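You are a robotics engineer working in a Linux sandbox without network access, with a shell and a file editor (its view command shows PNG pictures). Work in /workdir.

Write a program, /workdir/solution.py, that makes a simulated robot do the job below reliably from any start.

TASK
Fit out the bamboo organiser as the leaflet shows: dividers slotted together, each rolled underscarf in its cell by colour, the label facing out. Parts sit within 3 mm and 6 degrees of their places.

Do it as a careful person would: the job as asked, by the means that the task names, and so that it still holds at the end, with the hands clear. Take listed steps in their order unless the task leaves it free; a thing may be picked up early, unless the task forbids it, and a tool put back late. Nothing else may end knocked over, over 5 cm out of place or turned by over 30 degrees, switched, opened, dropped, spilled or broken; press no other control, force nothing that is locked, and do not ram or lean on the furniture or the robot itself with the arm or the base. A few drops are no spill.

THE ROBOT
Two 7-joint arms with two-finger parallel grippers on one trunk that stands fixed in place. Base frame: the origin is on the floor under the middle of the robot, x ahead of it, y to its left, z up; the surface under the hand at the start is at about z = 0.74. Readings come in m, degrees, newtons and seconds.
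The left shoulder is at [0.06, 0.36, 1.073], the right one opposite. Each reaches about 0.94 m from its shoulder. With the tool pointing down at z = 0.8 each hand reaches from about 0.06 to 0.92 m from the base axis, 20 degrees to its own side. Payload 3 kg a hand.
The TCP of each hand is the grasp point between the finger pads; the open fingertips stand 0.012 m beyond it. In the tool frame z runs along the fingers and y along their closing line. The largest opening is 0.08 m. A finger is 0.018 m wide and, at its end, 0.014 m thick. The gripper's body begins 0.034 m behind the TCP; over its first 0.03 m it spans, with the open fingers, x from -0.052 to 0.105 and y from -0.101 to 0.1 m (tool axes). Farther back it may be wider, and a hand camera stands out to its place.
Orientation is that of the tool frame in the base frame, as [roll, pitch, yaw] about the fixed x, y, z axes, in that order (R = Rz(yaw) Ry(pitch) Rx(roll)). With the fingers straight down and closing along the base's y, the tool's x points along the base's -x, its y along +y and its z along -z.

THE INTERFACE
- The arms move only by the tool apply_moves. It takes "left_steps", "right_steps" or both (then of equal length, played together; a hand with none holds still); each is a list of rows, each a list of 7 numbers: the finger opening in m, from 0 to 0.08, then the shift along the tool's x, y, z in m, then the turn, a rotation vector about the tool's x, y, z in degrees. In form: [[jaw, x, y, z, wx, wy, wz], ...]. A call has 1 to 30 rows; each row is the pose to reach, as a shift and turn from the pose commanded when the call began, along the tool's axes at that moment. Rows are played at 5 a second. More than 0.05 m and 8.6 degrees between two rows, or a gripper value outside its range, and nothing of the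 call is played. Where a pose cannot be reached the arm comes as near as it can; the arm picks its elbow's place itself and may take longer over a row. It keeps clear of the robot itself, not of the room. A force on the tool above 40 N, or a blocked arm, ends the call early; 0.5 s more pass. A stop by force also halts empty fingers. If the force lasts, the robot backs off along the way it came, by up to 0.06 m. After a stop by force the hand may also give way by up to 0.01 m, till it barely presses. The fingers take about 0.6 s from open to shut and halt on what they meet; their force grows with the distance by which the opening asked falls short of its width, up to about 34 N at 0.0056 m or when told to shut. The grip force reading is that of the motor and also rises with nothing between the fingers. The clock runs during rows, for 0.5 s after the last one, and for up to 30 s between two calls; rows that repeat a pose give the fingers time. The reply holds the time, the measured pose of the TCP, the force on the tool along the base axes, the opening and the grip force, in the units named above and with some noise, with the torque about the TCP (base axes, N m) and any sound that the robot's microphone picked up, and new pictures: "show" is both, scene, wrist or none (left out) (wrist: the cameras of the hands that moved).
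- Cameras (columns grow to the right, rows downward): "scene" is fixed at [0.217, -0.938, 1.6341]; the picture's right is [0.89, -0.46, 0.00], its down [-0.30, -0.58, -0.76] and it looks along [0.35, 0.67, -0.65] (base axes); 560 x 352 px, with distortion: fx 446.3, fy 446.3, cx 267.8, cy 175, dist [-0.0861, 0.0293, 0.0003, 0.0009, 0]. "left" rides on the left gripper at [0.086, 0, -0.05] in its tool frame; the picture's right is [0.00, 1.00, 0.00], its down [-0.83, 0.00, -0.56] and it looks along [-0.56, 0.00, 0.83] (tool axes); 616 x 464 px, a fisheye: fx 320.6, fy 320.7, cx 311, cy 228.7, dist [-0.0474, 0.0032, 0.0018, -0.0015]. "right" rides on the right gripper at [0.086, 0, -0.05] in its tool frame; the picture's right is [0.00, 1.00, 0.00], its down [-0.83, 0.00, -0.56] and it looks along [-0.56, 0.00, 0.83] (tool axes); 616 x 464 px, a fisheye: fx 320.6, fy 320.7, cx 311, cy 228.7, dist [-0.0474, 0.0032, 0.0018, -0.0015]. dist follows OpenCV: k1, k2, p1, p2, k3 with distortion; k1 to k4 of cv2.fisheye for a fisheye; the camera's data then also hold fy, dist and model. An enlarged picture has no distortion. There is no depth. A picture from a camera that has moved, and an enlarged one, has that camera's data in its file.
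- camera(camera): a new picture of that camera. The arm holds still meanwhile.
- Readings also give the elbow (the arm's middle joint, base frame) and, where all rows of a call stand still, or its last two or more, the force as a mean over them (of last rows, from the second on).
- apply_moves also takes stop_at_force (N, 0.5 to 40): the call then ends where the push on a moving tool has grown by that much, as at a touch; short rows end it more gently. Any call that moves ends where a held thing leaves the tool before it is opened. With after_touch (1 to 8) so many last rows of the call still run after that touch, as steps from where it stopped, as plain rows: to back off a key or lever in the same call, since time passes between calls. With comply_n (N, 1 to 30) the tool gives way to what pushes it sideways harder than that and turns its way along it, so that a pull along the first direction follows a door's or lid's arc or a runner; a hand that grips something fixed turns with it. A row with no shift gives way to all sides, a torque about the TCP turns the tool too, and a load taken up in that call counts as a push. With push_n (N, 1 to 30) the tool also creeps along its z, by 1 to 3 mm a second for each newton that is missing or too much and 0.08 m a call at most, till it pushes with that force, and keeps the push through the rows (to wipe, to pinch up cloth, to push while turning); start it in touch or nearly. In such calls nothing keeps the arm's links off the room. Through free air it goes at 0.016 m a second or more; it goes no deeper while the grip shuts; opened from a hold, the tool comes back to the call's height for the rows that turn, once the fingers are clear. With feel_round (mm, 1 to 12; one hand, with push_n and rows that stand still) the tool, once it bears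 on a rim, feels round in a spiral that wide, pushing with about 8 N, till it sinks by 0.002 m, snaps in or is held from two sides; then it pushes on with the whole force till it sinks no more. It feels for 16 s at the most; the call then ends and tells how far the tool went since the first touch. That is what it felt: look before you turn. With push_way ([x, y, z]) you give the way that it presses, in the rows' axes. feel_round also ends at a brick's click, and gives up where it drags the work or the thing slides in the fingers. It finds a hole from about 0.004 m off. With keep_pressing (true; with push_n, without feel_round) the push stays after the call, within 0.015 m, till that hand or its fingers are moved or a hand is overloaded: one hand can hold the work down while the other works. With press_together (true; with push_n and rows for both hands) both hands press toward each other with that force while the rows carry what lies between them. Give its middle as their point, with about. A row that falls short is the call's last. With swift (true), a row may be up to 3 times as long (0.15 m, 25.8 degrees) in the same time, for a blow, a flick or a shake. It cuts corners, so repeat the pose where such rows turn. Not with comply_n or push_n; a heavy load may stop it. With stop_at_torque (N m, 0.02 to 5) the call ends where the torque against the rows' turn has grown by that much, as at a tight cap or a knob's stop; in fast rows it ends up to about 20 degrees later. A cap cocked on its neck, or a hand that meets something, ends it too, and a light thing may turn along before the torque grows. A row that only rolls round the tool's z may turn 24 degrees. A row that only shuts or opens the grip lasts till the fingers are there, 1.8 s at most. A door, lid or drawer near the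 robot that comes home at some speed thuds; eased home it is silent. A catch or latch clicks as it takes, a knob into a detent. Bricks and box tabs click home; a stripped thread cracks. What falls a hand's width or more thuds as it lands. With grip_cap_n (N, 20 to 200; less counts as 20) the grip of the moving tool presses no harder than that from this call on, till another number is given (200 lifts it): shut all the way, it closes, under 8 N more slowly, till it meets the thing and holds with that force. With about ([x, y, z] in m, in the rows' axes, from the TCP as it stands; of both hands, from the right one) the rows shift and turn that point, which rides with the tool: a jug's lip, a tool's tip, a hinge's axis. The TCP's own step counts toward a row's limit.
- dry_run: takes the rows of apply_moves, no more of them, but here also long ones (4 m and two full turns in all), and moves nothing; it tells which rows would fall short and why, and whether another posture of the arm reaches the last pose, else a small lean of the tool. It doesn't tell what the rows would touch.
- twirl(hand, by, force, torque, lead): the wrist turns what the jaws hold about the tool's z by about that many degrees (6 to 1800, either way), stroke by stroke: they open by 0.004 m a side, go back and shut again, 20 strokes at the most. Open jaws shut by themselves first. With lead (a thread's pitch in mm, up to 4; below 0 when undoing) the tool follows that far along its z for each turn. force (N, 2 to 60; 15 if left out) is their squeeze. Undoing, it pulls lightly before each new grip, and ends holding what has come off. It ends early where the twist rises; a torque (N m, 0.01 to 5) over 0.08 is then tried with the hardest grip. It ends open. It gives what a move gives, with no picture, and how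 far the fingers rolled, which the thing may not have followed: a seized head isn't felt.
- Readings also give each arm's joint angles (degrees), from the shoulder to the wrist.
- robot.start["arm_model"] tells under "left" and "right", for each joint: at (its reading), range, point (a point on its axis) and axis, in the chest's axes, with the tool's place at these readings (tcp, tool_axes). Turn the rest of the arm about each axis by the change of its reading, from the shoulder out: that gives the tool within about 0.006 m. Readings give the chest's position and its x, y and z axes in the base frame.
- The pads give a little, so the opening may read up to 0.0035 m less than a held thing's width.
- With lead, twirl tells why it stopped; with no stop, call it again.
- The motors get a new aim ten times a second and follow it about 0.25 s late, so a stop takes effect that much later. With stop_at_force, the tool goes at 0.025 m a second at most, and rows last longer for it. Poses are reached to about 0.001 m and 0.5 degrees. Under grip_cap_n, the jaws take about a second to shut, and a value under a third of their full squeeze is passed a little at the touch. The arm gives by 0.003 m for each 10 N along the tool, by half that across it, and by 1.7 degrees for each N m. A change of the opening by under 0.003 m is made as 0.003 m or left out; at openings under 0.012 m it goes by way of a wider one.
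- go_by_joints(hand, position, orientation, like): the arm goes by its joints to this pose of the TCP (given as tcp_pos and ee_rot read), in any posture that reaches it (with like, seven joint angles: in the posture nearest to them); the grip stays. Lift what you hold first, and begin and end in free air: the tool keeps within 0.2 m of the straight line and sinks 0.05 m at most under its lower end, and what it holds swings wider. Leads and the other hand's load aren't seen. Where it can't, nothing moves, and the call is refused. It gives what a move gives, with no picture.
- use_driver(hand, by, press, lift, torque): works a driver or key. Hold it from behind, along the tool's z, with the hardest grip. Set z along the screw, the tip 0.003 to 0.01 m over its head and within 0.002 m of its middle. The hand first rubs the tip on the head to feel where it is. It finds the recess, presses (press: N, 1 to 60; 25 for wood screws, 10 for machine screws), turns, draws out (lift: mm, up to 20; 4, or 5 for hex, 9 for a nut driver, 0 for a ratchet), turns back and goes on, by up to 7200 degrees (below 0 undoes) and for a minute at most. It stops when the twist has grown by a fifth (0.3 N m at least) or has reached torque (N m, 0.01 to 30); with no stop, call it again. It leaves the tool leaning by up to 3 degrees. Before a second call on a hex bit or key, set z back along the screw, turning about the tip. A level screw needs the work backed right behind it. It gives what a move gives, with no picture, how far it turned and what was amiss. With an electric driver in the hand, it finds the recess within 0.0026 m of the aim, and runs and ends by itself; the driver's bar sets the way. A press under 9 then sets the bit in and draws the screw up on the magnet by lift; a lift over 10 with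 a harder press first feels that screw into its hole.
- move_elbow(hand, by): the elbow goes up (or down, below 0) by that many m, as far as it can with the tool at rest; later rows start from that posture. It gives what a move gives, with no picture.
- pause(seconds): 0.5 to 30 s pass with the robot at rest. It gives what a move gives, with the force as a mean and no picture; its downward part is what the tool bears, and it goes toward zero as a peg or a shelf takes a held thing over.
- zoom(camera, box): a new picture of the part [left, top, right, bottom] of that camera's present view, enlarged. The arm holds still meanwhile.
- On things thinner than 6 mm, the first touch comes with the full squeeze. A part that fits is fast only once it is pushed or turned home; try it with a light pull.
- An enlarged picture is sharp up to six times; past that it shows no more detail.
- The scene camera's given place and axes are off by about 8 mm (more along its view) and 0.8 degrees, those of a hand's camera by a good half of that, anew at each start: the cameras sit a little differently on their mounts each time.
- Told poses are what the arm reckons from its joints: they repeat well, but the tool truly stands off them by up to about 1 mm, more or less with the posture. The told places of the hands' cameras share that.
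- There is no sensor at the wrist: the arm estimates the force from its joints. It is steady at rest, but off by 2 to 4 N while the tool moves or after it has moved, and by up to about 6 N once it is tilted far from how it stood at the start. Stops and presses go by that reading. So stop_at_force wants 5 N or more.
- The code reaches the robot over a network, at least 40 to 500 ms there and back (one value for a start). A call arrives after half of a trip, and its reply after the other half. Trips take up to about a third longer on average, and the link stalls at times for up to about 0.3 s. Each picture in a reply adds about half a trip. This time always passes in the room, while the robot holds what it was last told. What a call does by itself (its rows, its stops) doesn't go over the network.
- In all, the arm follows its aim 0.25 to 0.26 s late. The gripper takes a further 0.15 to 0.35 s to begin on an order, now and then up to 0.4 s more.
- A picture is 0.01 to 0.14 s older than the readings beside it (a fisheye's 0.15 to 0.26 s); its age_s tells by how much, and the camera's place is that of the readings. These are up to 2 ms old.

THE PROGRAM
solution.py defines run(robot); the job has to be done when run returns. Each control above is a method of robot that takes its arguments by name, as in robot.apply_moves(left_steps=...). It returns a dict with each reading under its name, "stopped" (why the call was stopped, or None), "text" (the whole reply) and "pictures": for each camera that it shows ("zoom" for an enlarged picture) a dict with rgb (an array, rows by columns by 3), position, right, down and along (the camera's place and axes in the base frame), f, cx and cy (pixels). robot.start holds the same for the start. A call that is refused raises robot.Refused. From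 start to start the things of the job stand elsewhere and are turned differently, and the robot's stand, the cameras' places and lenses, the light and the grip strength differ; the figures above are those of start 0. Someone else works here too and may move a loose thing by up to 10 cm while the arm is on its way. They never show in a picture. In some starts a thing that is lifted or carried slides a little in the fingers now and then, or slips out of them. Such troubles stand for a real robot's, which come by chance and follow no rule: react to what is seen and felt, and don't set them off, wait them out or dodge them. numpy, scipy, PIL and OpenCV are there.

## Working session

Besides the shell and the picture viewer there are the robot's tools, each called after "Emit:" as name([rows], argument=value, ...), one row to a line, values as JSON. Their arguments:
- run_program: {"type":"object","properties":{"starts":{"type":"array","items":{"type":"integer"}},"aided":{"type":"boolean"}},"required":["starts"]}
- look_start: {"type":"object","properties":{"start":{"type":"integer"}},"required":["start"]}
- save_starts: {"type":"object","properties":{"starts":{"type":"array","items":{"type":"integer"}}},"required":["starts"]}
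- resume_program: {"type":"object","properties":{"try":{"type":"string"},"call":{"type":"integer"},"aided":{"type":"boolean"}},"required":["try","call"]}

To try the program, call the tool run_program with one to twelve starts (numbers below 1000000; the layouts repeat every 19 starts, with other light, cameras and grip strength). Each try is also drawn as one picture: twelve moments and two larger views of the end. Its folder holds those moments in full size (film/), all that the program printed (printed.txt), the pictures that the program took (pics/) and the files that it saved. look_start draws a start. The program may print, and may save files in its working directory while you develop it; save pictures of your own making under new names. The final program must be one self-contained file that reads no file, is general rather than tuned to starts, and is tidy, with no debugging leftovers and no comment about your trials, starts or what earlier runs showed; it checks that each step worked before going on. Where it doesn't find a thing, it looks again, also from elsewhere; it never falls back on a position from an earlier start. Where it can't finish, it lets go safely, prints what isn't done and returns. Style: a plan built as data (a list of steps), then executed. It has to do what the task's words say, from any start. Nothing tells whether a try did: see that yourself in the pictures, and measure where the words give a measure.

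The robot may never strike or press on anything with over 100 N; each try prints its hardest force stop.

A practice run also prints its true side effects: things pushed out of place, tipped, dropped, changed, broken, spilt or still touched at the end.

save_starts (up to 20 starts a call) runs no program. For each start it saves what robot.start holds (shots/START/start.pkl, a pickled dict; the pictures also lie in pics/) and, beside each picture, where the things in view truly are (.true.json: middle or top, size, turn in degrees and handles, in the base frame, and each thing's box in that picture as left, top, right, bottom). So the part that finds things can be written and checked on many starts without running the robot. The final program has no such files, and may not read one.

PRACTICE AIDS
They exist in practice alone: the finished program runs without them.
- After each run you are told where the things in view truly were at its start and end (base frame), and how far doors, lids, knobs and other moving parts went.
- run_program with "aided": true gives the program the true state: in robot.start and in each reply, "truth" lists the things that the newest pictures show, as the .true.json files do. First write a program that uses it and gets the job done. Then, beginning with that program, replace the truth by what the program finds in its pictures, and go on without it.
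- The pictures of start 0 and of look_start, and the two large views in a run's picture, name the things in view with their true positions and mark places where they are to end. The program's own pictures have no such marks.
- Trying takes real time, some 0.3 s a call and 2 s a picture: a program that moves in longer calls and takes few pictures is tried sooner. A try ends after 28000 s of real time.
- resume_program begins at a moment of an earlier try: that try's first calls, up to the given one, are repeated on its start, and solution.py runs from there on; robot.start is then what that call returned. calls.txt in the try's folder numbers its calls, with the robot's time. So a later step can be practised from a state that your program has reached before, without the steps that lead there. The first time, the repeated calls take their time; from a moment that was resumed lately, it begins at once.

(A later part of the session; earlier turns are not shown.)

```bash
cd /workdir && sed -n 1,520p solution.py
```

```text
"""Fit out the bamboo organiser: four dividers, nine rolled underscarves and the label.

Lengths are in mm and angles in degrees. Poses are 4x4 matrices in the base frame. A hand's
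frame lies at its TCP with x away from its camera, y along the closing line and z to the wrist.
"""
from contextlib import contextmanager, suppress
from dataclasses import dataclass, field, replace
from itertools import product

import cv2
import numpy as np
from numpy.linalg import inv, norm
from scipy.fft import fft2, ifft2
from scipy.ndimage import gaussian_filter1d, maximum_filter
from scipy.optimize import linear_sum_assignment
from scipy.spatial.transform import Rotation


class Setback(Exception):
    """A step did not work out; the text says what was seen or felt."""


# ---------------------------------------------------------------- geometry

UP = np.array([0.0, 0.0, 1.0])


def frame(x=0.0, y=0.0, z=0.0, yaw=0.0, pitch=0.0, roll=0.0):
    """A pose, or a stack of them where arrays are given. Positive pitch lifts the x axis."""
    x, y, z, yaw, pitch, roll = np.broadcast_arrays(x, y, z, yaw, pitch, roll)
    angles = np.stack([yaw, -pitch, roll], -1).reshape(-1, 3)
    pose = np.tile(np.eye(4), x.shape + (1, 1))
    pose[..., :3, :3] = Rotation.from_euler("ZYX", angles, degrees=True).as_matrix().reshape(x.shape + (3, 3))
    pose[..., :3, 3] = np.stack([x, y, z], -1)
    return pose


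def frames(*choices):
    """The stack of poses for all combinations of the choices for x, y, z, yaw, pitch and roll."""
    return frame(*np.array(list(product(*map(np.atleast_1d, choices))), float).T)


def numbers(pose):
    """The inverse of frame."""
    angles = Rotation.from_matrix(pose[..., :3, :3]).as_euler("ZYX", degrees=True) * [1, -1, 1]
    return np.concatenate([pose[..., :3, 3], angles], -1)


def transform(pose, points):
    return np.asarray(points, float) @ np.swapaxes(pose[..., :3, :3], -1, -2) + (
        pose[:3, 3] if pose.ndim == 2 else pose[:, None, :3, 3])


def unit(vectors):
    return vectors / np.maximum(norm(vectors, axis=-1, keepdims=True), 1e-12)


def wrap(angle, period=360.0):
    return (angle + period / 2) % period - period / 2


def angle_between(a, b):
    return np.degrees(np.arccos(np.clip((unit(a) * unit(b)).sum(-1), -1, 1)))


def face_normals(directions):
    i, j = np.triu_indices(directions.shape[-2], 1)
    return unit(np.cross(directions[..., i, :], directions[..., j, :]) + [0, 0, 1e-9])


@dataclass
class Solid:
    """Convex pieces, each spanned from its centre by half-lengths along shared directions."""
    centres: np.ndarray
    halves: np.ndarray
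    directions: np.ndarray = field(default_factory=lambda: np.eye(3))

    @staticmethod
    def blocks(*spans):
        spans = np.array(spans, float).reshape(-1, 3, 2)
        return Solid(spans.mean(2), np.ptp(spans, axis=2) / 2)

    @staticmethod
    def cylinder(radius, height):
        turn = np.radians(np.arange(0, 180, 30))
        directions = np.vstack([np.c_[np.cos(turn), np.sin(turn), np.zeros(6)], [0, 0, 1]])
        return Solid(np.zeros((1, 3)), np.array([[radius * np.tan(np.pi / 12)] * 6 + [height / 2]]), directions)

    def at(self, pose):
        return Solid(transform(pose, self.centres), self.halves, self.directions @ pose[:3, :3].T)

    def gaps(self, poses, others, enough=40.0):
        """For this solid carried to each pose, its least gap to the others (by separating axes)."""
        result = np.full(len(poses), enough)
        centres = transform(poses, self.centres)
        directions = self.directions @ np.swapaxes(poses[:, :3, :3], 1, 2)
        radii = norm(self.halves, axis=1) * (1 if len(self.directions) == 3 else 1.6)
        for other in others:
            spread = other.halves @ abs(other.directions)
            outside = np.maximum(abs(centres[:, :, None] - other.centres) - spread, 0)
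            near = (norm(outside, axis=-1) - radii[:, None]).min((1, 2)) < result
            if not near.any():
                continue
            theirs = np.broadcast_to(other.directions, (near.sum(),) + other.directions.shape)
            axes = np.swapaxes(face_normals(np.concatenate([directions[near], theirs], 1)), 1, 2)
            apart = abs((centres[near] @ axes)[:, :, None] - (other.centres @ axes)[:, None])
            apart -= (self.halves @ abs(directions[near] @ axes))[:, :, None]
            apart -= (other.halves @ abs(theirs @ axes))[:, None]
            result[near] = np.minimum(result[near], apart.max(-1).min((1, 2)))
        return result

    def entry(self, eye, rays, grown=0.0):
        """At which multiple of each ray from the eye this solid begins; infinite where the ray misses it."""
        axes = face_normals(self.directions).T
        half = self.halves @ abs(self.directions @ axes) + grown
        start, way = (eye - self.centres) @ axes, (rays @ axes)[:, None] + 1e-9
        ends = (-half - start) / way, (half - start) / way
        enter = np.minimum(*ends).max(-1).clip(0)
        return np.where(enter < np.maximum(*ends).min(-1), enter, np.inf).min(1)

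    def hides(self, points, eye, grown=0.0):
        return self.entry(eye, points - eye, grown) < 1


# ---------------------------------------------------------------- the arms

TOOL_TO_HAND = np.diag([-1.0, 1.0, -1.0])
CAMERA_IN_HAND = np.array([-86.0, 0.0, 50.0])
WIDEST = 80.0


def hand_solid(jaw, whole=True):
    """The room that a hand takes up, or only those pieces of it that its own camera sees."""
    fingers = [(-wide, wide, side * jaw / 2, side * (jaw / 2 + thick), low, high) for side in (-1, 1)
               for wide, thick, low, high in ((9, 14, -12, 6), (10, 20, 6, 15), (11, 27, 15, 34))]
    rest = [(-9, 9, -jaw / 2, jaw / 2, -12, 34), (25, 52, -20, 20, 36, 75), (-105, -25, -18, 18, 36, 92),
            (-30, 30, -90, 90, 110, 160), (-56, 56, -56, 56, 110, 300)]
    return Solid.blocks(*fingers, (-27, 27, -102, 102, 34, 110), *(rest if whole else []))


class Link:
    """The robot's controls, keeping the newest readings."""

    def __init__(self, robot):
        self.robot, self.readings = robot, robot.start

    def call(self, control, **arguments):
        try:
            reply = getattr(self.robot, control)(**arguments)
        except self.robot.Refused as refusal:
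            raise Setback(f"{control} was refused: {refusal}") from refusal
        if "left_tcp_pos" in reply:
            self.readings = reply
        return reply


class Arm:
    def __init__(self, link, side):
        self.link, self.side = link, side
        self.jaw = WIDEST
        self.held = None
        self.mount, self.tint = np.zeros(6), np.zeros(3)
        self.elbow_limit = 400.0
        start = link.robot.start
        model, axes = start["arm_model"][side], np.array(start["chest axes"])
        chest = np.array(start["chest position"])
        self.joints_then, self.limits = np.array(model["at"]), np.array(model["range"])
        self.pivots = (np.array(model["point"]) @ axes + chest) * 1000
        self.axes = unit(np.array(model["axis"]) @ axes)
        self.tcp_then = (np.array(model["tcp"]) @ axes + chest) * 1000
        self.hand_then = (np.array(model["tool_axes"]) @ axes).T @ TOOL_TO_HAND
        self.sense = np.sign(self.axes[0, 2])
        self.rest = frame(440, self.pivots[0, 1], 1180)

    def reading(self, name):
        return np.array(self.link.readings[f"{self.side}_{name}"])

    @property
    def pose(self):
        pose = frame(*self.reading("tcp_pos") * 1000)
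        pose[:3, :3] = Rotation.from_euler("xyz", self.reading("ee_rot"), degrees=True).as_matrix() @ TOOL_TO_HAND
        return pose

    @property
    def width(self):
        return float(self.reading("width")) * 1000

    def bearing(self, points):
        return np.degrees(np.arctan2(points[..., 1] - self.pivots[0, 1], points[..., 0] - self.pivots[0, 0]))

    def numbers(self, poses):
        """As numbers(), with the yaw that lies within the travel of the last joint."""
        values = numbers(poses)
        middle = self.bearing(values) - self.sense * self.limits[6].mean()
        values[..., 3] = middle + wrap(values[..., 3] - middle)
        return values

    def forward(self, joints):
        turn, shift = np.tile(np.eye(3), (len(joints), 1, 1)), np.zeros((len(joints), 3))
        pivots, axes = [], []
        for pivot, axis, angle in zip(self.pivots, self.axes, np.radians(joints - self.joints_then).T):
            pivots.append(turn @ pivot + shift)
            axes.append(turn @ axis)
            turn = turn @ Rotation.from_rotvec(angle[:, None] * axis).as_matrix()
            shift = pivots[-1] - turn @ pivot
        return turn @ self.tcp_then + shift, turn @ self.hand_then, np.stack(pivots, 1), np.stack(axes, 1)

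    def solve(self, poses, joints, free, rounds):
        """Joints for the poses by least motion of the free ones, and the room that they have left."""
        joints = joints.copy()
        for _ in range(rounds):
            tcp, hand, pivots, axes = self.forward(joints)
            twist = Rotation.from_matrix(poses[:, :3, :3] @ np.swapaxes(hand, 1, 2)).as_rotvec()
            error = np.c_[poses[:, :3, 3] - tcp, 300 * twist]
            slopes = np.concatenate([np.cross(axes, tcp[:, None] - pivots), 300 * axes], 2)[:, free]
            damped = np.swapaxes(slopes, 1, 2) @ slopes + 30 * np.eye(6)
            step = (slopes @ np.linalg.solve(damped, error[..., None]))[..., 0]
            joints[:, free] += np.degrees(step / np.maximum(1, abs(step).max(1, keepdims=True) / 0.35))
        room = np.minimum(joints - self.limits[:, 0], self.limits[:, 1] - joints)
        room[:, 3] = np.minimum(room[:, 3] + 5, joints[:, 3] - 30)
        fine = (norm(error, axis=1) < 3) & (pivots[:, 3, 1] < self.elbow_limit)
        return joints, np.where(fine, room.min(1), -1.0)

    def posture(self, poses):
        """The joints that reach each pose with the elbow up, and their room in degrees."""
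        values = self.numbers(poses)
        joints = np.tile([0.0, 25, 0, 115, 0, 40, 0], (len(poses), 1))
        joints[:, 0] = self.sense * self.bearing(values)
        joints[:, 6] = joints[:, 0] - self.sense * values[:, 3]
        return self.solve(poses, joints, [0, 1, 3, 4, 5, 6], 14)

    def rows_in_hand(self, path):
        """How many poses of the path the arm follows before its drifting elbow has to be set up again."""
        joints = self.reading("joint angles")[None]
        for count, pose in enumerate(path):
            joints, room = self.solve(pose[None], joints, list(range(7)), 4)
            if room[0] < 3 or abs(joints[0, 2]) > 35:
                return count
        return len(path)

    def set_elbow_up(self, pose):
        angles = Rotation.from_matrix(pose[:3, :3] @ TOOL_TO_HAND).as_euler("xyz", degrees=True)
        self.link.call("go_by_joints", hand=self.side, position=(pose[:3, 3] / 1000).tolist(),
                       orientation=angles.tolist(), like=self.posture(pose[None])[0][0].tolist())

    def path(self, stops, stride, turn):
        """Poses from the present one through the stops, at most a stride and a turn apart."""
        values = self.numbers(np.array([self.pose, *stops]))
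        legs = []
        for a, b in zip(values, values[1:]):
            count = max(norm((b - a)[:3]) / stride, abs(b - a)[3:].sum() / turn, 1)
            legs.append(np.linspace(a, b, int(np.ceil(count)) + 1)[1:])
        return frame(*np.vstack(legs).T)

    def play(self, path, guard=None, **options):
        """One call of rows. True if the guard force ended it."""
        steps = inv(self.pose) @ path
        turns = Rotation.from_matrix(steps[:, :3, :3]).as_rotvec(degrees=True) @ TOOL_TO_HAND
        rows = np.c_[np.full(len(path), self.jaw / 1000), steps[:, :3, 3] @ TOOL_TO_HAND / 1000, turns]
        options[f"{self.side}_steps"] = rows.tolist()
        stopped = self.link.call("apply_moves", **options, **({"stop_at_force": guard} if guard else {}))["stopped"]
        if stopped and "left the tool" in stopped:
            self.lose_hold()
        self.check_hold()
        if stopped and not (guard and "force" in stopped):
            raise Setback(stopped)
        if not stopped and norm(self.pose[:3, 3] - path[-1, :3, 3]) > (30 if "push_n" in options else 8):
            raise Setback(f"the {self.side} hand fell short of its aim")
        return bool(stopped)

    def check_hold(self):
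        if self.held and self.width < self.held.width / 2:
            self.lose_hold()

    def lose_hold(self):
        lost, self.held = self.held, None
        lost.part.pose, lost.part.sure = self.pose @ lost.pose, False
        raise Setback(f"the {lost.part.name} is no longer between the fingers")

    def move(self, *stops, stride=20.0, turn=5.0, guard=None):
        """Go straight through the stops. True if the guard force ended the move."""
        path = self.path(stops, stride, turn)
        return any(self.play(path[first:first + 30], guard) for first in range(0, len(path), 30))

    def sweep(self, *stops):
        """A long move through free air, which keeps the elbow from swinging out."""
        path = self.path(stops, *((25.0, 6.0) if self.held else (42.0, 7.8)))
        while len(path):
            count = self.rows_in_hand(path[:30])
            if not count or count < len(path[:30]) and abs(self.reading("joint angles")[2]) > 6:
                self.set_elbow_up(self.pose if count else path[0])
                count = self.rows_in_hand(path[:30])
            if not count:
                raise Setback(f"the {self.side} arm has no room to go on")
            self.play(path[:count])
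            path = path[count:]

    def wipe(self, shift, force):
        """Go along the table with a steady push down on it, as far as the elbow allows."""
        path = self.path([self.pose, shift @ self.pose], 7, 5)
        path = np.concatenate([path[[0] * 5], path[1:self.rows_in_hand(path)]])[:30]
        self.play(path, guard=2.5 * force, push_n=force, push_way=(-self.pose[2, :3] @ TOOL_TO_HAND).tolist())

    def stay(self, jaw=None, **options):
        self.jaw = self.jaw if jaw is None else jaw
        options[f"{self.side}_steps"] = [[self.jaw / 1000, 0, 0, 0, 0, 0, 0]]
        reply = self.link.call("apply_moves", **options)
        self.check_hold()
        return reply

    def look(self):
        return View(self.stay(show="wrist")["pictures"][self.side], self)


# ---------------------------------------------------------------- seeing

class Outline:
    """Sample points on a shape's edges, each with its direction and the normals of the two faces there.

    A crease shows when either face is turned to the eye, any other edge only as a contour.
    """

    def __init__(self, edges, spacing=4.0):
        self.edges, rows = edges, []
        for a, b, first, second, crease in edges:
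            a, b = np.array(a, float), np.array(b, float)
            count = max(1, round(norm(b - a) / spacing)) if norm(b - a) > 4.5 or spacing > 3 else 3
            for share in (np.arange(count) + 0.5) / count:
                rows.append([a + share * (b - a), unit(b - a), first, second, [crease] * 3])
        rows = np.array(rows, float)
        self.points, self.ways, self.normals, self.crease = rows[:, 0], rows[:, 1], rows[:, 2:4], rows[:, 4, 0] > 0

    def shown(self, eye):
        first, second = ((normals * (eye - self.points)).sum(-1) > 0 for normals in np.swapaxes(self.normals, 0, 1))
        return np.where(self.crease, first | second, first != second)


def block_edges(spans, crease=False):
    edges, axes = [], np.eye(3)
    for k, i, j in product(range(3), (0, 1), (0, 1)):
        u, v = (k + 1) % 3, (k + 2) % 3
        corner = axes[u] * spans[2 * u + i] + axes[v] * spans[2 * v + j]
        edges.append((corner + axes[k] * spans[2 * k], corner + axes[k] * spans[2 * k + 1],
                      axes[u] * (2 * i - 1), axes[v] * (2 * j - 1), crease))
    return edges


def drawn_edges(corners, normal):
    return [(a, b, normal, normal, True) for a, b in zip(corners, corners[1:])]


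def moved_edges(edges, pose):
    return [(*transform(pose, [a, b]), pose[:3, :3] @ first, pose[:3, :3] @ second, crease)
            for a, b, first, second, crease in edges]


def rectangle_edges(half_x, half_y, z):
    return drawn_edges([(i * half_x, j * half_y, z) for i, j in ((1, 1), (-1, 1), (-1, -1), (1, -1), (1, 1))], UP)


def ring(radius, z, sides=40):
    turn = np.linspace(0, 2 * np.pi, sides + 1)
    return np.c_[radius * np.cos(turn), radius * np.sin(turn), np.full(sides + 1, z)]


def cylinder_edges(radius, height, bevel, sides, crease):
    """The sides and both shoulders of a cylinder with bevelled ends; the upper one may be a crease."""
    corners, shoulder = ring(1, 0, sides), UP * (height / 2 - bevel)
    facets, edges = unit(corners[1:] + corners[:-1]), []
    for a, b, out, following in zip(corners * radius, corners[1:] * radius, facets, np.roll(facets, -1, 0)):
        edges += [(a + shoulder, b + shoulder, out, unit(out + UP), crease),
                  (a - shoulder, b - shoulder, out, unit(out - UP), False),
                  (b - shoulder, b + shoulder, out, following, False)]
    return edges


class View:
    """A hand camera's picture with the pose that it was taken from."""

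    def __init__(self, picture, arm):
        self.arm, self.hand = arm, arm.pose
        u, _, v = np.linalg.svd(np.array([picture["right"], picture["down"], picture["along"]]).T)
        self.told = frame(*transform(self.hand, CAMERA_IN_HAND))
        self.told[:3, :3] = u @ v
        self.focal = np.array([picture["f"], picture.get("fy", picture["f"])])
        self.centre = np.array([picture["cx"], picture["cy"]])
        self.lens = np.r_[np.asarray(picture["dist"])[::-1], 1.0]
        self.log = np.log(cv2.GaussianBlur(picture["rgb"].astype(np.float32), (0, 0), 0.7) + 8)
        self.gripper = hand_solid(arm.width, whole=False).at(self.hand)
        self.masked = None

    @property
    def camera(self):
        return self.told @ frame(*self.arm.mount)

    def pixels(self, points):
        """Where points given in the camera's frame appear."""
        across = np.maximum(norm(points[..., :2], axis=-1), 1e-9)
        angle = np.minimum(np.arctan2(across, points[..., 2]), 1.3)
        radius = angle * np.polyval(self.lens, angle ** 2)
        return points[..., :2] * (radius / across)[..., None] * self.focal + self.centre

    def project(self, points):
        return self.pixels(transform(inv(self.camera), points))

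    def rays(self, pixels):
        flat = (pixels - self.centre) / self.focal
        angle = radius = norm(flat, axis=-1, keepdims=True).clip(1e-9, 1.15)
        for _ in range(6):
            angle = radius / np.polyval(self.lens, angle ** 2)
        return np.concatenate([unit(flat) * np.sin(angle), np.cos(angle)], -1) @ self.camera[:3, :3].T

    def grid(self):
        """The middles of the picture's blocks of four by four pixels."""
        return np.mgrid[1.5:self.log.shape[1]:4, 1.5:self.log.shape[0]:4].T

    def clear(self, pixels):
        """Which pixels lie within the lens's circle and beside the hand itself."""
        if self.masked is None or not np.array_equal(self.masked[0], self.arm.mount):
            grid, eye = self.grid(), self.camera[:3, 3]
            free = ~self.gripper.hides(eye + 200 * self.rays(grid.reshape(-1, 2)), eye, 1.0).reshape(grid.shape[:2])
            free &= norm(grid - self.centre, axis=-1) < 300
            free = cv2.erode(free.astype(np.uint8), np.ones((3, 3)), borderValue=0)
            self.masked = self.arm.mount.copy(), free > 0
        free = self.masked[1]
        return free[(pixels[..., 1] // 4).astype(int).clip(0, free.shape[0] - 1),
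                    (pixels[..., 0] // 4).astype(int).clip(0, free.shape[1] - 1)]

    def sees(self, points, solids=()):
        seen = self.clear(self.project(points))
        near = ~seen & (norm(points - self.hand[:3, 3], axis=1) < 45)
        if near.any():
            seen[near] = ~self.gripper.hides(points[near], self.camera[:3, 3], -0.6)
        for solid in solids:
            if seen.any():
                seen[seen] = ~solid.hides(points[seen], self.camera[:3, 3], 0.7)
        return seen

    def sample(self, pixels):
        """The picture's logarithm at these pixels."""
        flat = pixels.reshape(-1, 2).astype(np.float32)
        rows = np.pad(flat, ((0, -len(flat) % 1024 + 1024), (0, 0))).reshape(-1, 1024, 2)
        values = cv2.remap(self.log, rows, None, cv2.INTER_LINEAR, borderMode=cv2.BORDER_REPLICATE)
        return values.reshape(-1, 3)[:len(flat)].reshape(pixels.shape[:-1] + (3,))

    def profiles(self, pixels, normals, reach):
        """The strength of edges that lie across each normal, at every half pixel out to the reach."""
        offsets = np.arange(-2 * reach, 2 * reach + 1)[:, None, None] / 2
        along = np.arange(-2.0, 3.0)[:, None] * (normals[:, ::-1] * [-1, 1])[:, None, None]
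        strips = np.exp(self.sample(pixels[:, None, None] + offsets * normals[:, None, None] + along)).mean(2)
        slopes = gaussian_filter1d(strips, 1.0, axis=1, order=1)
        return 2 * norm(slopes / gaussian_filter1d(strips, 10.0, axis=1), axis=2)


def views_by(arm, views):
    return [view for view in views if view.arm is arm]


def saturate(strength):
    return strength / (strength + 0.07)


def edge_field(picture):
    """Each pixel's edge as a complex number: its strength, at twice its angle from the rows toward the columns."""
    slope = cv2.Sobel(picture, cv2.CV_32F, 1, 0) + 1j * cv2.Sobel(picture, cv2.CV_32F, 0, 1)
    doubled = -(slope ** 2).sum(-1) / 16
    return np.exp(1j * np.angle(doubled)) * saturate(np.sqrt(abs(doubled))) ** 2


def smoothed(picture, width):
    return gaussian_filter1d(gaussian_filter1d(picture, width, axis=0), width, axis=1)


@dataclass
class Fit:
    shift: np.ndarray
    support: float
    count: int
    error: np.ndarray


def fit(views, outline, relative, spread, solids=(), search=True):
    """Find the shift for which the outline lies on the edges in the pictures.

    relative(shift, view) is the outline's pose in the view's camera frame, and spread is how far
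    each number of the shift may be expected to be off. Support is the share of the edges found.
    """
    spread = np.asarray(spread, float)
    free = np.flatnonzero(spread)
    shift = np.zeros(len(spread))

    def measure(reach=None):
        parts = []
        for view in views:
            pose = relative(shift, view)
            chosen = outline.shown(inv(pose)[:3, 3])
            chosen[chosen] = view.sees(transform(view.camera @ pose, outline.points[chosen]), solids)
            points = outline.points[chosen]
            pixels = view.pixels(transform(pose, points))
            ways = unit(view.pixels(transform(pose, points + 0.2 * outline.ways[chosen])) - pixels)
            normals = ways[:, ::-1] * [-1, 1]
            slopes = [((view.pixels(transform(relative(shift + 0.01 * nudge, view), points)) - pixels) * normals).sum(1)
                      for nudge in np.diag(spread)[free]]
            parts.append((view, pixels, normals, 100 * np.transpose(slopes)))
        slopes = np.vstack([part[3] for part in parts])
        if len(slopes) < 6:
            return slopes, None
        reach = reach or int(np.clip(2.5 * np.percentile(norm(slopes, axis=1), 97), 4, 45))
        return slopes, np.vstack([view.profiles(pixels, normals, reach) for view, pixels, normals, _ in parts])

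    for width in (1.0, 0.25) if search else ():
        slopes, profiles = measure(None if width == 1 else 8)
        if profiles is not None:
            shift[free] += best_shift(saturate(profiles), slopes * width) * width * spread[free]
    for _ in range(3):
        slopes, profiles = measure(4)
        if profiles is None:
            return Fit(shift, 0.0, 0, spread)
        offsets, strengths = nearest_peaks(profiles)
        step, prior = np.zeros(len(free)), shift[free] / spread[free]
```

Emit:
run_program(starts=[174,175,176,177,178,179,180,181,182,183,184,185])

```text
start 174: the program ran to its end; ended at 537 s after 249 calls; force stops 0; side effects: none; picture: runs/059_start174/film.png
truly, at the start (base frame, m): bamboo organiser middle [0.665, 0.054, 0.765], turned -14.0 degrees; long divider middle [0.681, 0.4, 0.765], turned 20.0 degrees; short divider middle [0.708, 0.329, 0.765], turned 20.0 degrees; long divider middle [0.694, 0.365, 0.765], turned 20.0 degrees; short divider middle [0.721, 0.293, 0.765], turned 20.0 degrees; label card middle [0.734, 0.258, 0.768], turned 20.0 degrees; rolled underscarf middle [0.684, -0.252, 0.774], turned 77.0 degrees; rolled underscarf middle [0.764, -0.357, 0.774], turned 82.0 degrees; rolled underscarf middle [0.565, -0.164, 0.774], turned 165.0 degrees; rolled underscarf middle [0.8, -0.136, 0.774], turned -132.0 degrees; rolled underscarf middle [0.569, -0.347, 0.774], turned 73.0 degrees; rolled underscarf middle [0.656, -0.127, 0.774], turned 2.0 degrees; rolled underscarf middle [0.569, -0.241, 0.774], turned -19.0 degrees; rolled underscarf middle [0.659, -0.348, 0.774], turned 1.0 degrees; rolled underscarf middle [0.796, -0.231, 0.774], turned 110.0 degrees; short arm middle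 [0.624, -0.415, 0.754], turned 0.0 degrees
truly, at the end (base frame, m): bamboo organiser middle [0.666, 0.048, 0.765], turned -14.0 degrees; long divider middle [0.66, 0.024, 0.768], turned -14.0 degrees; short divider middle [0.636, 0.059, 0.768], turned -105.0 degrees; long divider middle [0.674, 0.077, 0.768], turned -14.0 degrees; short divider middle [0.698, 0.043, 0.768], turned -104.0 degrees; label card middle [0.644, -0.037, 0.775], turned -15.0 degrees; rolled underscarf middle [0.592, 0.013, 0.782], turned 142.0 degrees; rolled underscarf middle [0.653, -0.002, 0.782], turned 117.0 degrees; rolled underscarf middle [0.715, -0.019, 0.782], turned -179.0 degrees; rolled underscarf middle [0.604, 0.067, 0.782], turned -97.0 degrees; rolled underscarf middle [0.667, 0.05, 0.782], turned 110.0 degrees; rolled underscarf middle [0.729, 0.034, 0.782], turned 17.0 degrees; rolled underscarf middle [0.619, 0.119, 0.782], turned -34.0 degrees; rolled underscarf middle [0.68, 0.104, 0.782], turned 16.0 degrees; rolled underscarf middle [0.743, 0.088, 0.782], turned 176.0 degrees
All parts are seen to sit in their places.

start 175: the program ran to its end; ended at 749 s after 305 calls; force stops 0; side effects: none; picture: runs/059_start175/film.png
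truly, at the start (base frame, m): bamboo organiser middle [0.707, 0.126, 0.765], turned -76.0 degrees; long divider middle [0.661, 0.429, 0.765], turned -22.0 degrees; short divider middle [0.632, 0.359, 0.765], turned -22.0 degrees; long divider middle [0.647, 0.394, 0.765], turned -22.0 degrees; short divider middle [0.618, 0.324, 0.765], turned -22.0 degrees; label card middle [0.603, 0.288, 0.768], turned -22.0 degrees; rolled underscarf middle [0.631, -0.13, 0.774], turned -92.0 degrees; rolled underscarf middle [0.825, -0.272, 0.774], turned 154.0 degrees; rolled underscarf middle [0.466, -0.021, 0.774], turned 97.0 degrees; rolled underscarf middle [0.787, -0.064, 0.774], turned -155.0 degrees; rolled underscarf middle [0.638, -0.296, 0.774], turned -114.0 degrees; rolled underscarf middle [0.63, -0.045, 0.774], turned -132.0 degrees; rolled underscarf middle [0.5, -0.141, 0.774], turned 128.0 degrees; rolled underscarf middle [0.722, -0.253, 0.774], turned 85.0 degrees; rolled underscarf middle [0.78, -0.137, 0.774], turned 91.0 degrees; short arm middle [0.624, -0.365, 0.754], turned 0.0 degrees
truly, at the end (base frame, m): bamboo organiser middle [0.713, 0.121, 0.765], turned -76.0 degrees; long divider middle [0.689, 0.115, 0.768], turned -76.0 degrees; short divider middle [0.707, 0.153, 0.768], turned 14.0 degrees; long divider middle [0.742, 0.129, 0.768], turned -76.0 degrees; short divider middle [0.723, 0.091, 0.768], turned 14.0 degrees; label card middle [0.629, 0.099, 0.775], turned -76.0 degrees; rolled underscarf middle [0.645, 0.17, 0.782], turned -68.0 degrees; rolled underscarf middle [0.662, 0.109, 0.782], turned 119.0 degrees; rolled underscarf middle [0.678, 0.047, 0.782], turned 111.0 degrees; rolled underscarf middle [0.7, 0.184, 0.782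], turned 119.0 degrees; rolled underscarf middle [0.715, 0.122, 0.782], turned -70.0 degrees; rolled underscarf middle [0.731, 0.061, 0.782], turned -77.0 degrees; rolled underscarf middle [0.753, 0.198, 0.782], turned 102.0 degrees; rolled underscarf middle [0.769, 0.136, 0.782], turned 77.0 degrees; rolled underscarf middle [0.785, 0.073, 0.782], turned 105.0 degrees
fit the blue roll: the blue roll is no longer between the fingers
fit the blue roll: the blue roll is no longer between the fingers
fit the black roll: the black roll is not where it was
All parts are seen to sit in their places.

start 176: the program ran to its end; ended at 616 s after 265 calls; force stops 0; side effects: none; picture: runs/059_start176/film.png
truly, at the start (base frame, m): bamboo organiser middle [0.714, 0.072, 0.765], turned -24.0 degrees; long divider middle [0.725, 0.385, 0.765], turned -12.0 degrees; short divider middle [0.709, 0.311, 0.765], turned -12.0 degrees; long divider middle [0.717, 0.348, 0.765], turned -12.0 degrees; short divider middle [0.701, 0.274, 0.765], turned -12.0 degrees; label card middle [0.692, 0.237, 0.768], turned -12.0 degrees; rolled underscarf middle [0.587, -0.245, 0.774], turned 91.0 degrees; rolled underscarf middle [0.844, -0.278, 0.774], turned 155.0 degrees; rolled underscarf middle [0.412, -0.015, 0.774], turned 32.0 degrees; rolled underscarf middle [0.798, -0.103, 0.774], turned -111.0 degrees; rolled underscarf middle [0.568, -0.342, 0.774], turned -134.0 degrees; rolled underscarf middle [0.655, -0.137, 0.774], turned -50.0 degrees; rolled underscarf middle [0.508, -0.16, 0.774], turned -33.0 degrees; rolled underscarf middle [0.715, -0.29, 0.774], turned 27.0 degrees; rolled underscarf middle [0.753, -0.182, 0.774], turned 141.0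 degrees; divider rack middle [0.709, 0.311, 0.748], turned -102.0 degrees
truly, at the end (base frame, m): bamboo organiser middle [0.714, 0.065, 0.765], turned -24.0 degrees; long divider middle [0.704, 0.042, 0.768], turned -24.0 degrees; short divider middle [0.687, 0.081, 0.768], turned -114.0 degrees; long divider middle [0.727, 0.092, 0.768], turned -24.0 degrees; short divider middle [0.745, 0.054, 0.768], turned -114.0 degrees; label card middle [0.678, -0.015, 0.775], turned -24.0 degrees; rolled underscarf middle [0.633, 0.043, 0.782], turned 116.0 degrees; rolled underscarf middle [0.693, 0.017, 0.782], turned -179.0 degrees; rolled underscarf middle [0.751, -0.01, 0.782], turned 17.0 degrees; rolled underscarf middle [0.657, 0.093, 0.782], turned -55.0 degrees; rolled underscarf middle [0.715, 0.067, 0.782], turned -138.0 degrees; rolled underscarf middle [0.774, 0.04, 0.782], turned -51.0 degrees; rolled underscarf middle [0.68, 0.143, 0.782], turned -16.0 degrees; rolled underscarf middle [0.738, 0.117, 0.782], turned 23.0 degrees; rolled underscarf middle [0.797, 0.09, 0.782], turned -164.0 degrees
All parts are seen to sit in their places.

start 177: the program ran to its end; ended at 573 s after 248 calls; force stops 0; side effects: none; picture: runs/059_start177/film.png
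truly, at the start (base frame, m): bamboo organiser middle [0.709, 0.055, 0.765], turned 150.0 degrees; long divider middle [0.698, 0.411, 0.765], turned 8.0 degrees; short divider middle [0.709, 0.336, 0.765], turned 8.0 degrees; long divider middle [0.703, 0.373, 0.765], turned 8.0 degrees; short divider middle [0.714, 0.298, 0.765], turned 8.0 degrees; label card middle [0.719, 0.261, 0.768], turned 8.0 degrees; rolled underscarf middle [0.682, -0.215, 0.774], turned 91.0 degrees; rolled underscarf middle [0.829, -0.301, 0.774], turned -105.0 degrees; rolled underscarf middle [0.502, -0.12, 0.774], turned -92.0 degrees; rolled underscarf middle [0.776, -0.124, 0.774], turned 24.0 degrees; rolled underscarf middle [0.492, -0.225, 0.774], turned -97.0 degrees; rolled underscarf middle [0.63, -0.123, 0.774], turned -74.0 degrees; rolled underscarf middle [0.582, -0.211, 0.774], turned 20.0 degrees; rolled underscarf middle [0.605, -0.297, 0.774], turned -119.0 degrees; rolled underscarf middle [0.808, -0.197, 0.774], turned -1.0 degrees; short arm middle [0.574, -0.415, 0.754], turned 0.0 degrees
truly, at the end (base frame, m): bamboo organiser middle [0.708, 0.05, 0.765], turned 150.0 degrees; long divider middle [0.721, 0.072, 0.768], turned -30.0 degrees; short divider middle [0.735, 0.032, 0.768], turned -120.0 degrees; long divider middle [0.693, 0.024, 0.768], turned -30.0 degrees; short divider middle [0.68, 0.064, 0.768], turned -120.0 degrees; label card middle [0.753, 0.125, 0.775], turned 150.0 degrees; rolled underscarf middle [0.79, 0.063, 0.782], turned -79.0 degrees; rolled underscarf middle [0.734, 0.095, 0.782], turned -85.0 degrees; rolled underscarf middle [0.678, 0.126, 0.782], turned -22.0 degrees; rolled underscarf middle [0.763, 0.014, 0.782],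 turned -26.0 degrees; rolled underscarf middle [0.707, 0.047, 0.782], turned -97.0 degrees; rolled underscarf middle [0.651, 0.08, 0.782], turned -84.0 degrees; rolled underscarf middle [0.735, -0.032, 0.782], turned -10.0 degrees; rolled underscarf middle [0.679, 0.0, 0.782], turned -109.0 degrees; rolled underscarf middle [0.624, 0.031, 0.782], turned 49.0 degrees
All parts are seen to sit in their places.

start 178: the program ran to its end; ended at 616 s after 262 calls; force stops 0; side effects: none; picture: runs/059_start178/film.png
truly, at the start (base frame, m): bamboo organiser middle [0.613, 0.15, 0.765], turned 81.0 degrees; long divider middle [0.503, 0.502, 0.765], turned -8.0 degrees; short divider middle [0.492, 0.426, 0.765], turned -8.0 degrees; long divider middle [0.498, 0.464, 0.765], turned -8.0 degrees; short divider middle [0.487, 0.389, 0.765], turned -8.0 degrees; label card middle [0.482, 0.351, 0.768], turned -8.0 degrees; rolled underscarf middle [0.584, -0.162, 0.774], turned 72.0 degrees; rolled underscarf middle [0.722, -0.26, 0.774], turned 3.0 degrees; rolled underscarf middle [0.44, -0.004, 0.774], turned -169.0 degrees; rolled underscarf middle [0.786, -0.036, 0.774], turned -118.0 degrees; rolled underscarf middle [0.505, -0.22, 0.774], turned -113.0 degrees; rolled underscarf middle [0.631, -0.069, 0.774], turned 176.0 degrees; rolled underscarf middle [0.462, -0.127, 0.774], turned -90.0 degrees; rolled underscarf middle [0.605, -0.276, 0.774], turned 176.0 degrees; rolled underscarf middle [0.769, -0.148, 0.774], turned -136.0 degrees; short arm middle [0.524, -0.315, 0.754], turned 0.0 degrees
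truly, at the end (base frame, m): bamboo organiser middle [0.616, 0.148, 0.765], turned 81.0 degrees; long divider middle [0.64, 0.144, 0.768], turned -99.0 degrees; short divider middle [0.608, 0.117, 0.768], turned -9.0 degrees; long divider middle [0.586, 0.153, 0.768], turned -99.0 degrees; short divider middle [0.617, 0.18, 0.768], turned -9.0 degrees; label card middle [0.702, 0.135, 0.775], turned 81.0 degrees; rolled underscarf middle [0.657, 0.077, 0.782], turned 83.0 degrees; rolled underscarf middle [0.667, 0.14, 0.782], turned 25.0 degrees; rolled underscarf middle [0.677, 0.204, 0.782], turned 152.0 degrees; rolled underscarf middle [0.602, 0.084, 0.782], turned -118.0 degrees; rolled underscarf middle [0.612, 0.148, 0.782], turned -101.0 degrees; rolled underscarf middle [0.624, 0.212, 0.782], turned 177.0 degrees; rolled underscarf middle [0.548, 0.094, 0.782], turned -69.0 degrees; rolled underscarf middle [0.558, 0.158, 0.782], turned -153.0 degrees; rolled underscarf middle [0.569, 0.22, 0.782], turned -104.0 degrees; short arm middle [0.524, -0.359, 0.754], turned 0.0 degrees
fit the pink roll: the pink roll is not seen to sit in its place
All parts are seen to sit in their places.

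start 179: the program ran to its end; ended at 590 s after 260 calls; force stops 0; side effects: none; picture: runs/059_start179/film.png
truly, at the start (base frame, m): bamboo organiser middle [0.713, 0.158, 0.765], turned -86.0 degrees; long divider middle [0.733, 0.459, 0.765], turned -35.0 degrees; short divider middle [0.689, 0.396, 0.765], turned -35.0 degrees; long divider middle [0.711, 0.428, 0.765], turned -35.0 degrees; short divider middle [0.668, 0.365, 0.765], turned -35.0 degrees; label card middle [0.646, 0.334, 0.768], turned -35.0 degrees; rolled underscarf middle [0.59, -0.088, 0.774], turned 146.0 degrees; rolled underscarf middle [0.767, -0.195, 0.774], turned 105.0 degrees; rolled underscarf middle [0.548, 0.101, 0.774], turned 87.0 degrees; rolled underscarf middle [0.786, -0.026, 0.774], turned -147.0 degrees; rolled underscarf middle [0.392, -0.19, 0.774], turned -102.0 degrees; rolled underscarf middle [0.708, -0.005, 0.774], turned -23.0 degrees; rolled underscarf middle [0.394, -0.04, 0.774], turned -139.0 degrees; rolled underscarf middle [0.683, -0.246, 0.774], turned -162.0 degrees; rolled underscarf middle [0.678, -0.124, 0.774], turned 36.0 degrees; medium arm middle [0.744, -0.315, 0.754], turned 0.0 degrees
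truly, at the end (base frame, m): bamboo organiser middle [0.718, 0.153, 0.765], turned -86.0 degrees; long divider middle [0.693, 0.151, 0.768], turned -86.0 degrees; short divider middle [0.718, 0.185, 0.768], turned 4.0 degrees; long divider middle [0.748, 0.155, 0.768], turned -86.0 degrees; short divider middle [0.723, 0.121, 0.768], turned 4.0 degrees; label card middle [0.632, 0.146, 0.775], turned -85.0 degrees; rolled underscarf middle [0.661, 0.213, 0.782], turned 170.0 degrees; rolled underscarf middle [0.667, 0.149, 0.782], turned 139.0 degrees; rolled underscarf middle [0.671, 0.085, 0.782], turned 62.0 degrees; rolled underscarf middle [0.716, 0.218, 0.782], turned -132.0 degrees; rolled underscarf middle [0.721, 0.154, 0.782], turned -77.0 degrees; rolled underscarf middle [0.726, 0.089, 0.782], turned 31.0 degrees; rolled underscarf middle [0.771, 0.221, 0.782], turned -165.0 degrees; rolled underscarf middle [0.776, 0.158, 0.782], turned -158.0 degrees; rolled underscarf middle [0.781, 0.094, 0.782], turned 10.0 degrees
All parts are seen to sit in their places.

start 180: the program ran to its end; ended at 578 s after 258 calls; force stops 0; side effects: none; picture: runs/059_start180/film.png
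truly, at the start (base frame, m): bamboo organiser middle [0.632, 0.032, 0.765], turned -101.0 degrees; long divider middle [0.646, 0.328, 0.765], turned -26.0 degrees; short divider middle [0.613, 0.26, 0.765], turned -26.0 degrees; long divider middle [0.63, 0.294, 0.765], turned -26.0 degrees; short divider middle [0.597, 0.226, 0.765], turned -26.0 degrees; label card middle [0.58, 0.191, 0.768], turned -26.0 degrees; rolled underscarf middle [0.716, -0.231, 0.774], turned -10.0 degrees; rolled underscarf middle [0.905, -0.236, 0.774], turned 125.0 degrees; rolled underscarf middle [0.579, -0.141, 0.774], turned -167.0 degrees; rolled underscarf middle [0.751, -0.147, 0.774], turned -56.0 degrees; rolled underscarf middle [0.553, -0.349, 0.774], turned -26.0 degrees; rolled underscarf middle [0.654, -0.152, 0.774], turned -26.0 degrees; rolled underscarf middle [0.464, -0.109, 0.774], turned -147.0 degrees; rolled underscarf middle [0.591, -0.237, 0.774], turned -95.0 degrees; rolled underscarf middle [0.816, -0.233, 0.774], turned 47.0 degrees; divider rack middle [0.613, 0.26, 0.748], turned -116.0 degrees
truly, at the end (base frame, m): bamboo organiser middle [0.637, 0.028, 0.765], turned -102.0 degrees; long divider middle [0.612, 0.033, 0.768], turned -102.0 degrees; short divider middle [0.645, 0.058, 0.768], turned -12.0 degrees; long divider middle [0.666, 0.022, 0.768], turned -102.0 degrees; short divider middle [0.632, -0.004, 0.768], turned -12.0 degrees; label card middle [0.551, 0.045, 0.775], turned -102.0 degrees; rolled underscarf middle [0.598, 0.1, 0.782], turned 8.0 degrees; rolled underscarf middle [0.585, 0.038, 0.782], turned 143.0 degrees; rolled underscarf middle [0.573, -0.023, 0.782], turned 161.0 degrees; rolled underscarf middle [0.652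, 0.09, 0.782], turned -47.0 degrees; rolled underscarf middle [0.639, 0.027, 0.782], turned 3.0 degrees; rolled underscarf middle [0.626, -0.036, 0.782], turned -18.0 degrees; rolled underscarf middle [0.707, 0.079, 0.782], turned -149.0 degrees; rolled underscarf middle [0.693, 0.016, 0.782], turned -79.0 degrees; rolled underscarf middle [0.68, -0.047, 0.782], turned 65.0 degrees
fit the blue roll: the blue roll is not where it was
All parts are seen to sit in their places.

start 181: the program ran to its end; ended at 646 s after 263 calls; force stops 0; side effects: none; picture: runs/059_start181/film.png
truly, at the start (base frame, m): bamboo organiser middle [0.736, 0.075, 0.765], turned -19.0 degrees; long divider middle [0.725, 0.406, 0.765], turned 26.0 degrees; short divider middle [0.758, 0.338, 0.765], turned 26.0 degrees; long divider middle [0.742, 0.372, 0.765], turned 26.0 degrees; short divider middle [0.775, 0.303, 0.765], turned 26.0 degrees; label card middle [0.792, 0.269, 0.768], turned 26.0 degrees; rolled underscarf middle [0.698, -0.212, 0.774], turned 60.0 degrees; rolled underscarf middle [0.886, -0.321, 0.774], turned -91.0 degrees; rolled underscarf middle [0.563, -0.079, 0.774], turned -180.0 degrees; rolled underscarf middle [0.834, -0.123, 0.774], turned -3.0 degrees; rolled underscarf middle [0.497, -0.226, 0.774], turned 135.0 degrees; rolled underscarf middle [0.673, -0.137, 0.774], turned 169.0 degrees; rolled underscarf middle [0.604, -0.182, 0.774], turned 102.0 degrees; rolled underscarf middle [0.763, -0.298, 0.774], turned 91.0 degrees; rolled underscarf middle [0.778, -0.21, 0.774], turned 14.0 degrees; short arm middle [0.624, -0.415, 0.754], turned 0.0 degrees
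truly, at the end (base frame, m): bamboo organiser middle [0.736, 0.069, 0.765], turned -19.0 degrees; long divider middle [0.728, 0.046, 0.768], turned -19.0 degrees; short divider middle [0.707, 0.082, 0.768], turned -109.0 degrees; long divider middle [0.746, 0.098, 0.768], turned -19.0 degrees; short divider middle [0.767, 0.061, 0.768], turned -109.0 degrees; label card middle [0.707, -0.013, 0.775], turned -18.0 degrees; rolled underscarf middle [0.657, 0.039, 0.782], turned 111.0 degrees; rolled underscarf middle [0.718, 0.021, 0.782], turned -60.0 degrees; rolled underscarf middle [0.779, 0.0, 0.782], turned -178.0 degrees; rolled underscarf middle [0.677, 0.093, 0.782], turned 18.0 degrees; rolled underscarf middle [0.736, 0.072, 0.782], turned 76.0 degrees; rolled underscarf middle [0.798, 0.051, 0.782], turned 170.0 degrees; rolled underscarf middle [0.695, 0.145, 0.782], turned 92.0 degrees; rolled underscarf middle [0.754, 0.124, 0.782], turned 52.0 degrees; rolled underscarf middle [0.816, 0.103, 0.782], turned -95.0 degrees
All parts are seen to sit in their places.

start 182: the program ran to its end; ended at 754 s after 300 calls; force stops 0; side effects: none; picture: runs/059_start182/film.png
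truly, at the start (base frame, m): bamboo organiser middle [0.554, 0.056, 0.765], turned 108.0 degrees; long divider middle [0.578, 0.401, 0.765], turned 19.0 degrees; short divider middle [0.602, 0.329, 0.765], turned 19.0 degrees; long divider middle [0.59, 0.365, 0.765], turned 19.0 degrees; short divider middle [0.615, 0.293, 0.765], turned 19.0 degrees; label card middle [0.627, 0.257, 0.768], turned 19.0 degrees; rolled underscarf middle [0.618, -0.218, 0.774], turned 88.0 degrees; rolled underscarf middle [0.855, -0.203, 0.774], turned -110.0 degrees; rolled underscarf middle [0.506, -0.122, 0.774], turned -169.0 degrees; rolled underscarf middle [0.706, -0.134, 0.774], turned -33.0 degrees; rolled underscarf middle [0.498, -0.315, 0.774], turned 49.0 degrees; rolled underscarf middle [0.608, -0.13, 0.774], turned -8.0 degrees; rolled underscarf middle [0.46, -0.212, 0.774], turned 18.0 degrees; rolled underscarf middle [0.69, -0.359, 0.774], turned -116.0 degrees; rolled underscarf middle [0.708, -0.26, 0.774], turned 13.0 degrees; divider rack middle [0.602, 0.329, 0.748], turned -71.0 degrees
truly, at the end (base frame, m): bamboo organiser middle [0.561, 0.047, 0.765], turned 107.0 degrees; long divider middle [0.584, 0.055, 0.768], turned -73.0 degrees; short divider middle [0.567, 0.016, 0.768], turned 17.0 degrees; long divider middle [0.532, 0.039, 0.768], turned -73.0 degrees; short divider middle [0.549, 0.077, 0.768], turned 17.0 degrees; label card middle [0.645, 0.072, 0.775], turned 108.0 degrees; rolled underscarf middle [0.629, 0.001, 0.782], turned 115.0 degrees; rolled underscarf middle [0.611, 0.062, 0.782], turned -93.0 degrees; rolled underscarf middle [0.592, 0.124, 0.782], turned -122.0 degrees; rolled underscarf middle [0.577, -0.015,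 0.782], turned -16.0 degrees; rolled underscarf middle [0.558, 0.046, 0.782], turned 96.0 degrees; rolled underscarf middle [0.54, 0.107, 0.782], turned -71.0 degrees; rolled underscarf middle [0.524, -0.031, 0.782], turned 36.0 degrees; rolled underscarf middle [0.506, 0.03, 0.782], turned -79.0 degrees; rolled underscarf middle [0.487, 0.092, 0.782], turned 60.0 degrees; short arm middle [0.524, -0.415, 0.754], turned 0.0 degrees
fit the first long divider: the first long divider does not go in
All parts are seen to sit in their places.

start 183: the program ran to its end; ended at 532 s after 250 calls; force stops 0; side effects: none; picture: runs/059_start183/film.png
truly, at the start (base frame, m): bamboo organiser middle [0.659, 0.074, 0.765], turned 170.0 degrees; long divider middle [0.609, 0.387, 0.765], turned 14.0 degrees; short divider middle [0.628, 0.313, 0.765], turned 14.0 degrees; long divider middle [0.618, 0.35, 0.765], turned 14.0 degrees; short divider middle [0.637, 0.276, 0.765], turned 14.0 degrees; label card middle [0.646, 0.239, 0.768], turned 14.0 degrees; rolled underscarf middle [0.587, -0.239, 0.774], turned 83.0 degrees; rolled underscarf middle [0.878, -0.209, 0.774], turned 0.0 degrees; rolled underscarf middle [0.567, -0.111, 0.774], turned 80.0 degrees; rolled underscarf middle [0.78, -0.098, 0.774], turned -161.0 degrees; rolled underscarf middle [0.47, -0.331, 0.774], turned 27.0 degrees; rolled underscarf middle [0.658, -0.149, 0.774], turned -35.0 degrees; rolled underscarf middle [0.384, -0.141, 0.774], turned 177.0 degrees; rolled underscarf middle [0.681, -0.334, 0.774], turned 29.0 degrees; rolled underscarf middle [0.663, -0.251, 0.774], turned 96.0 degrees; short arm middle [0.574, -0.415, 0.754], turned 0.0 degrees
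truly, at the end (base frame, m): bamboo organiser middle [0.662, 0.069, 0.765], turned 170.0 degrees; long divider middle [0.666, 0.094, 0.768], turned -10.0 degrees; short divider middle [0.693, 0.061, 0.768], turned -100.0 degrees; long divider middle [0.656, 0.04, 0.768], turned -10.0 degrees; short divider middle [0.63, 0.073, 0.768], turned -101.0 degrees; label card middle [0.678, 0.155, 0.775], turned 170.0 degrees; rolled underscarf middle [0.734, 0.109, 0.782], turned 65.0 degrees; rolled underscarf middle [0.67, 0.12, 0.782], turned 20.0 degrees; rolled underscarf middle [0.608, 0.132, 0.782], turned 80.0 degrees; rolled underscarf middle [0.724, 0.054, 0.782], turned -112.0 degrees; rolled underscarf middle [0.661, 0.066, 0.782], turned 66.0 degrees; rolled underscarf middle [0.598, 0.078, 0.782], turned -12.0 degrees; rolled underscarf middle [0.714, 0.001, 0.782], turned -153.0 degrees; rolled underscarf middle [0.651, 0.012, 0.782], turned 99.0 degrees; rolled underscarf middle [0.587, 0.023, 0.782], turned 111.0 degrees
All parts are seen to sit in their places.

start 184: the program ran to its end; ended at 543 s after 252 calls; force stops 0; side effects: none; picture: runs/059_start184/film.png
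truly, at the start (base frame, m): bamboo organiser middle [0.672, 0.064, 0.765], turned 82.0 degrees; long divider middle [0.745, 0.406, 0.765], turned 17.0 degrees; short divider middle [0.767, 0.333, 0.765], turned 17.0 degrees; long divider middle [0.756, 0.37, 0.765], turned 17.0 degrees; short divider middle [0.778, 0.297, 0.765], turned 17.0 degrees; label card middle [0.789, 0.26, 0.768], turned 17.0 degrees; rolled underscarf middle [0.709, -0.188, 0.774], turned 80.0 degrees; rolled underscarf middle [0.796, -0.316, 0.774], turned 36.0 degrees; rolled underscarf middle [0.493, -0.16, 0.774], turned -65.0 degrees; rolled underscarf middle [0.714, -0.118, 0.774], turned -9.0 degrees; rolled underscarf middle [0.593, -0.323, 0.774], turned -21.0 degrees; rolled underscarf middle [0.6, -0.139, 0.774], turned 101.0 degrees; rolled underscarf middle [0.618, -0.216, 0.774], turned 20.0 degrees; rolled underscarf middle [0.711, -0.334, 0.774], turned 62.0 degrees; rolled underscarf middle [0.783, -0.193, 0.774], turned 64.0 degrees; short arm middle [0.574, -0.415, 0.754], turned 0.0 degrees
truly, at the end (base frame, m): bamboo organiser middle [0.675, 0.061, 0.765], turned 82.0 degrees; long divider middle [0.699, 0.057, 0.768], turned -98.0 degrees; short divider middle [0.667, 0.029, 0.768], turned -9.0 degrees; long divider middle [0.645, 0.065, 0.768], turned -98.0 degrees; short divider middle [0.677, 0.092, 0.768], turned -8.0 degrees; label card middle [0.763, 0.049, 0.775], turned 82.0 degrees; rolled underscarf middle [0.717, -0.01, 0.782], turned 112.0 degrees; rolled underscarf middle [0.727, 0.053, 0.782], turned 48.0 degrees; rolled underscarf middle [0.736, 0.116, 0.782], turned -64.0 degrees; rolled underscarf middle [0.663, -0.003, 0.782], turned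 -37.0 degrees; rolled underscarf middle [0.673, 0.06, 0.782], turned 10.0 degrees; rolled underscarf middle [0.681, 0.125, 0.782], turned 103.0 degrees; rolled underscarf middle [0.609, 0.005, 0.782], turned -19.0 degrees; rolled underscarf middle [0.618, 0.069, 0.782], turned 86.0 degrees; rolled underscarf middle [0.628, 0.131, 0.782], turned 95.0 degrees
All parts are seen to sit in their places.

start 185: the program ran to its end; ended at 614 s after 253 calls; force stops 0; side effects: none; picture: runs/059_start185/film.png
truly, at the start (base frame, m): bamboo organiser middle [0.658, 0.109, 0.765], turned -99.0 degrees; long divider middle [0.585, 0.433, 0.765], turned 15.0 degrees; short divider middle [0.604, 0.359, 0.765], turned 15.0 degrees; long divider middle [0.595, 0.396, 0.765], turned 15.0 degrees; short divider middle [0.614, 0.322, 0.765], turned 15.0 degrees; label card middle [0.623, 0.286, 0.768], turned 15.0 degrees; rolled underscarf middle [0.538, -0.157, 0.774], turned 105.0 degrees; rolled underscarf middle [0.687, -0.259, 0.774], turned 135.0 degrees; rolled underscarf middle [0.485, -0.065, 0.774], turned 56.0 degrees; rolled underscarf middle [0.733, -0.061, 0.774], turned -133.0 degrees; rolled underscarf middle [0.613, -0.233, 0.774], turned -82.0 degrees; rolled underscarf middle [0.617, -0.097, 0.774], turned -44.0 degrees; rolled underscarf middle [0.476, -0.264, 0.774], turned 27.0 degrees; rolled underscarf middle [0.608, -0.299, 0.774], turned -178.0 degrees; rolled underscarf middle [0.761, -0.135, 0.774], turned 84.0 degrees; divider rack middle [0.604, 0.359, 0.748], turned -75.0 degrees
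truly, at the end (base frame, m): bamboo organiser middle [0.663, 0.106, 0.765], turned -100.0 degrees; long divider middle [0.638, 0.111, 0.768], turned -100.0 degrees; short divider middle [0.67, 0.137, 0.768], turned -10.0 degrees; long divider middle [0.692, 0.101, 0.768], turned -100.0 degrees; short divider middle [0.66, 0.075, 0.768], turned -10.0 degrees; label card middle [0.577, 0.121, 0.775], turned -100.0 degrees; rolled underscarf middle [0.621, 0.179, 0.782], turned 135.0 degrees; rolled underscarf middle [0.612, 0.114, 0.782], turned -101.0 degrees; rolled underscarf middle [0.601, 0.052, 0.782], turned 127.0 degrees; rolled underscarf middle [0.676, 0.169, 0.782], turned -113.0 degrees; rolled underscarf middle [0.665, 0.106, 0.782], turned -62.0 degrees; rolled underscarf middle [0.654, 0.043, 0.782], turned -44.0 degrees; rolled underscarf middle [0.73, 0.16, 0.782], turned 7.0 degrees; rolled underscarf middle [0.719, 0.097, 0.782], turned 142.0 degrees; rolled underscarf middle [0.707, 0.033, 0.782], turned 45.0 degrees; short arm middle [0.524, -0.365, 0.754], turned 0.0 degrees
All parts are seen to sit in their places.
```

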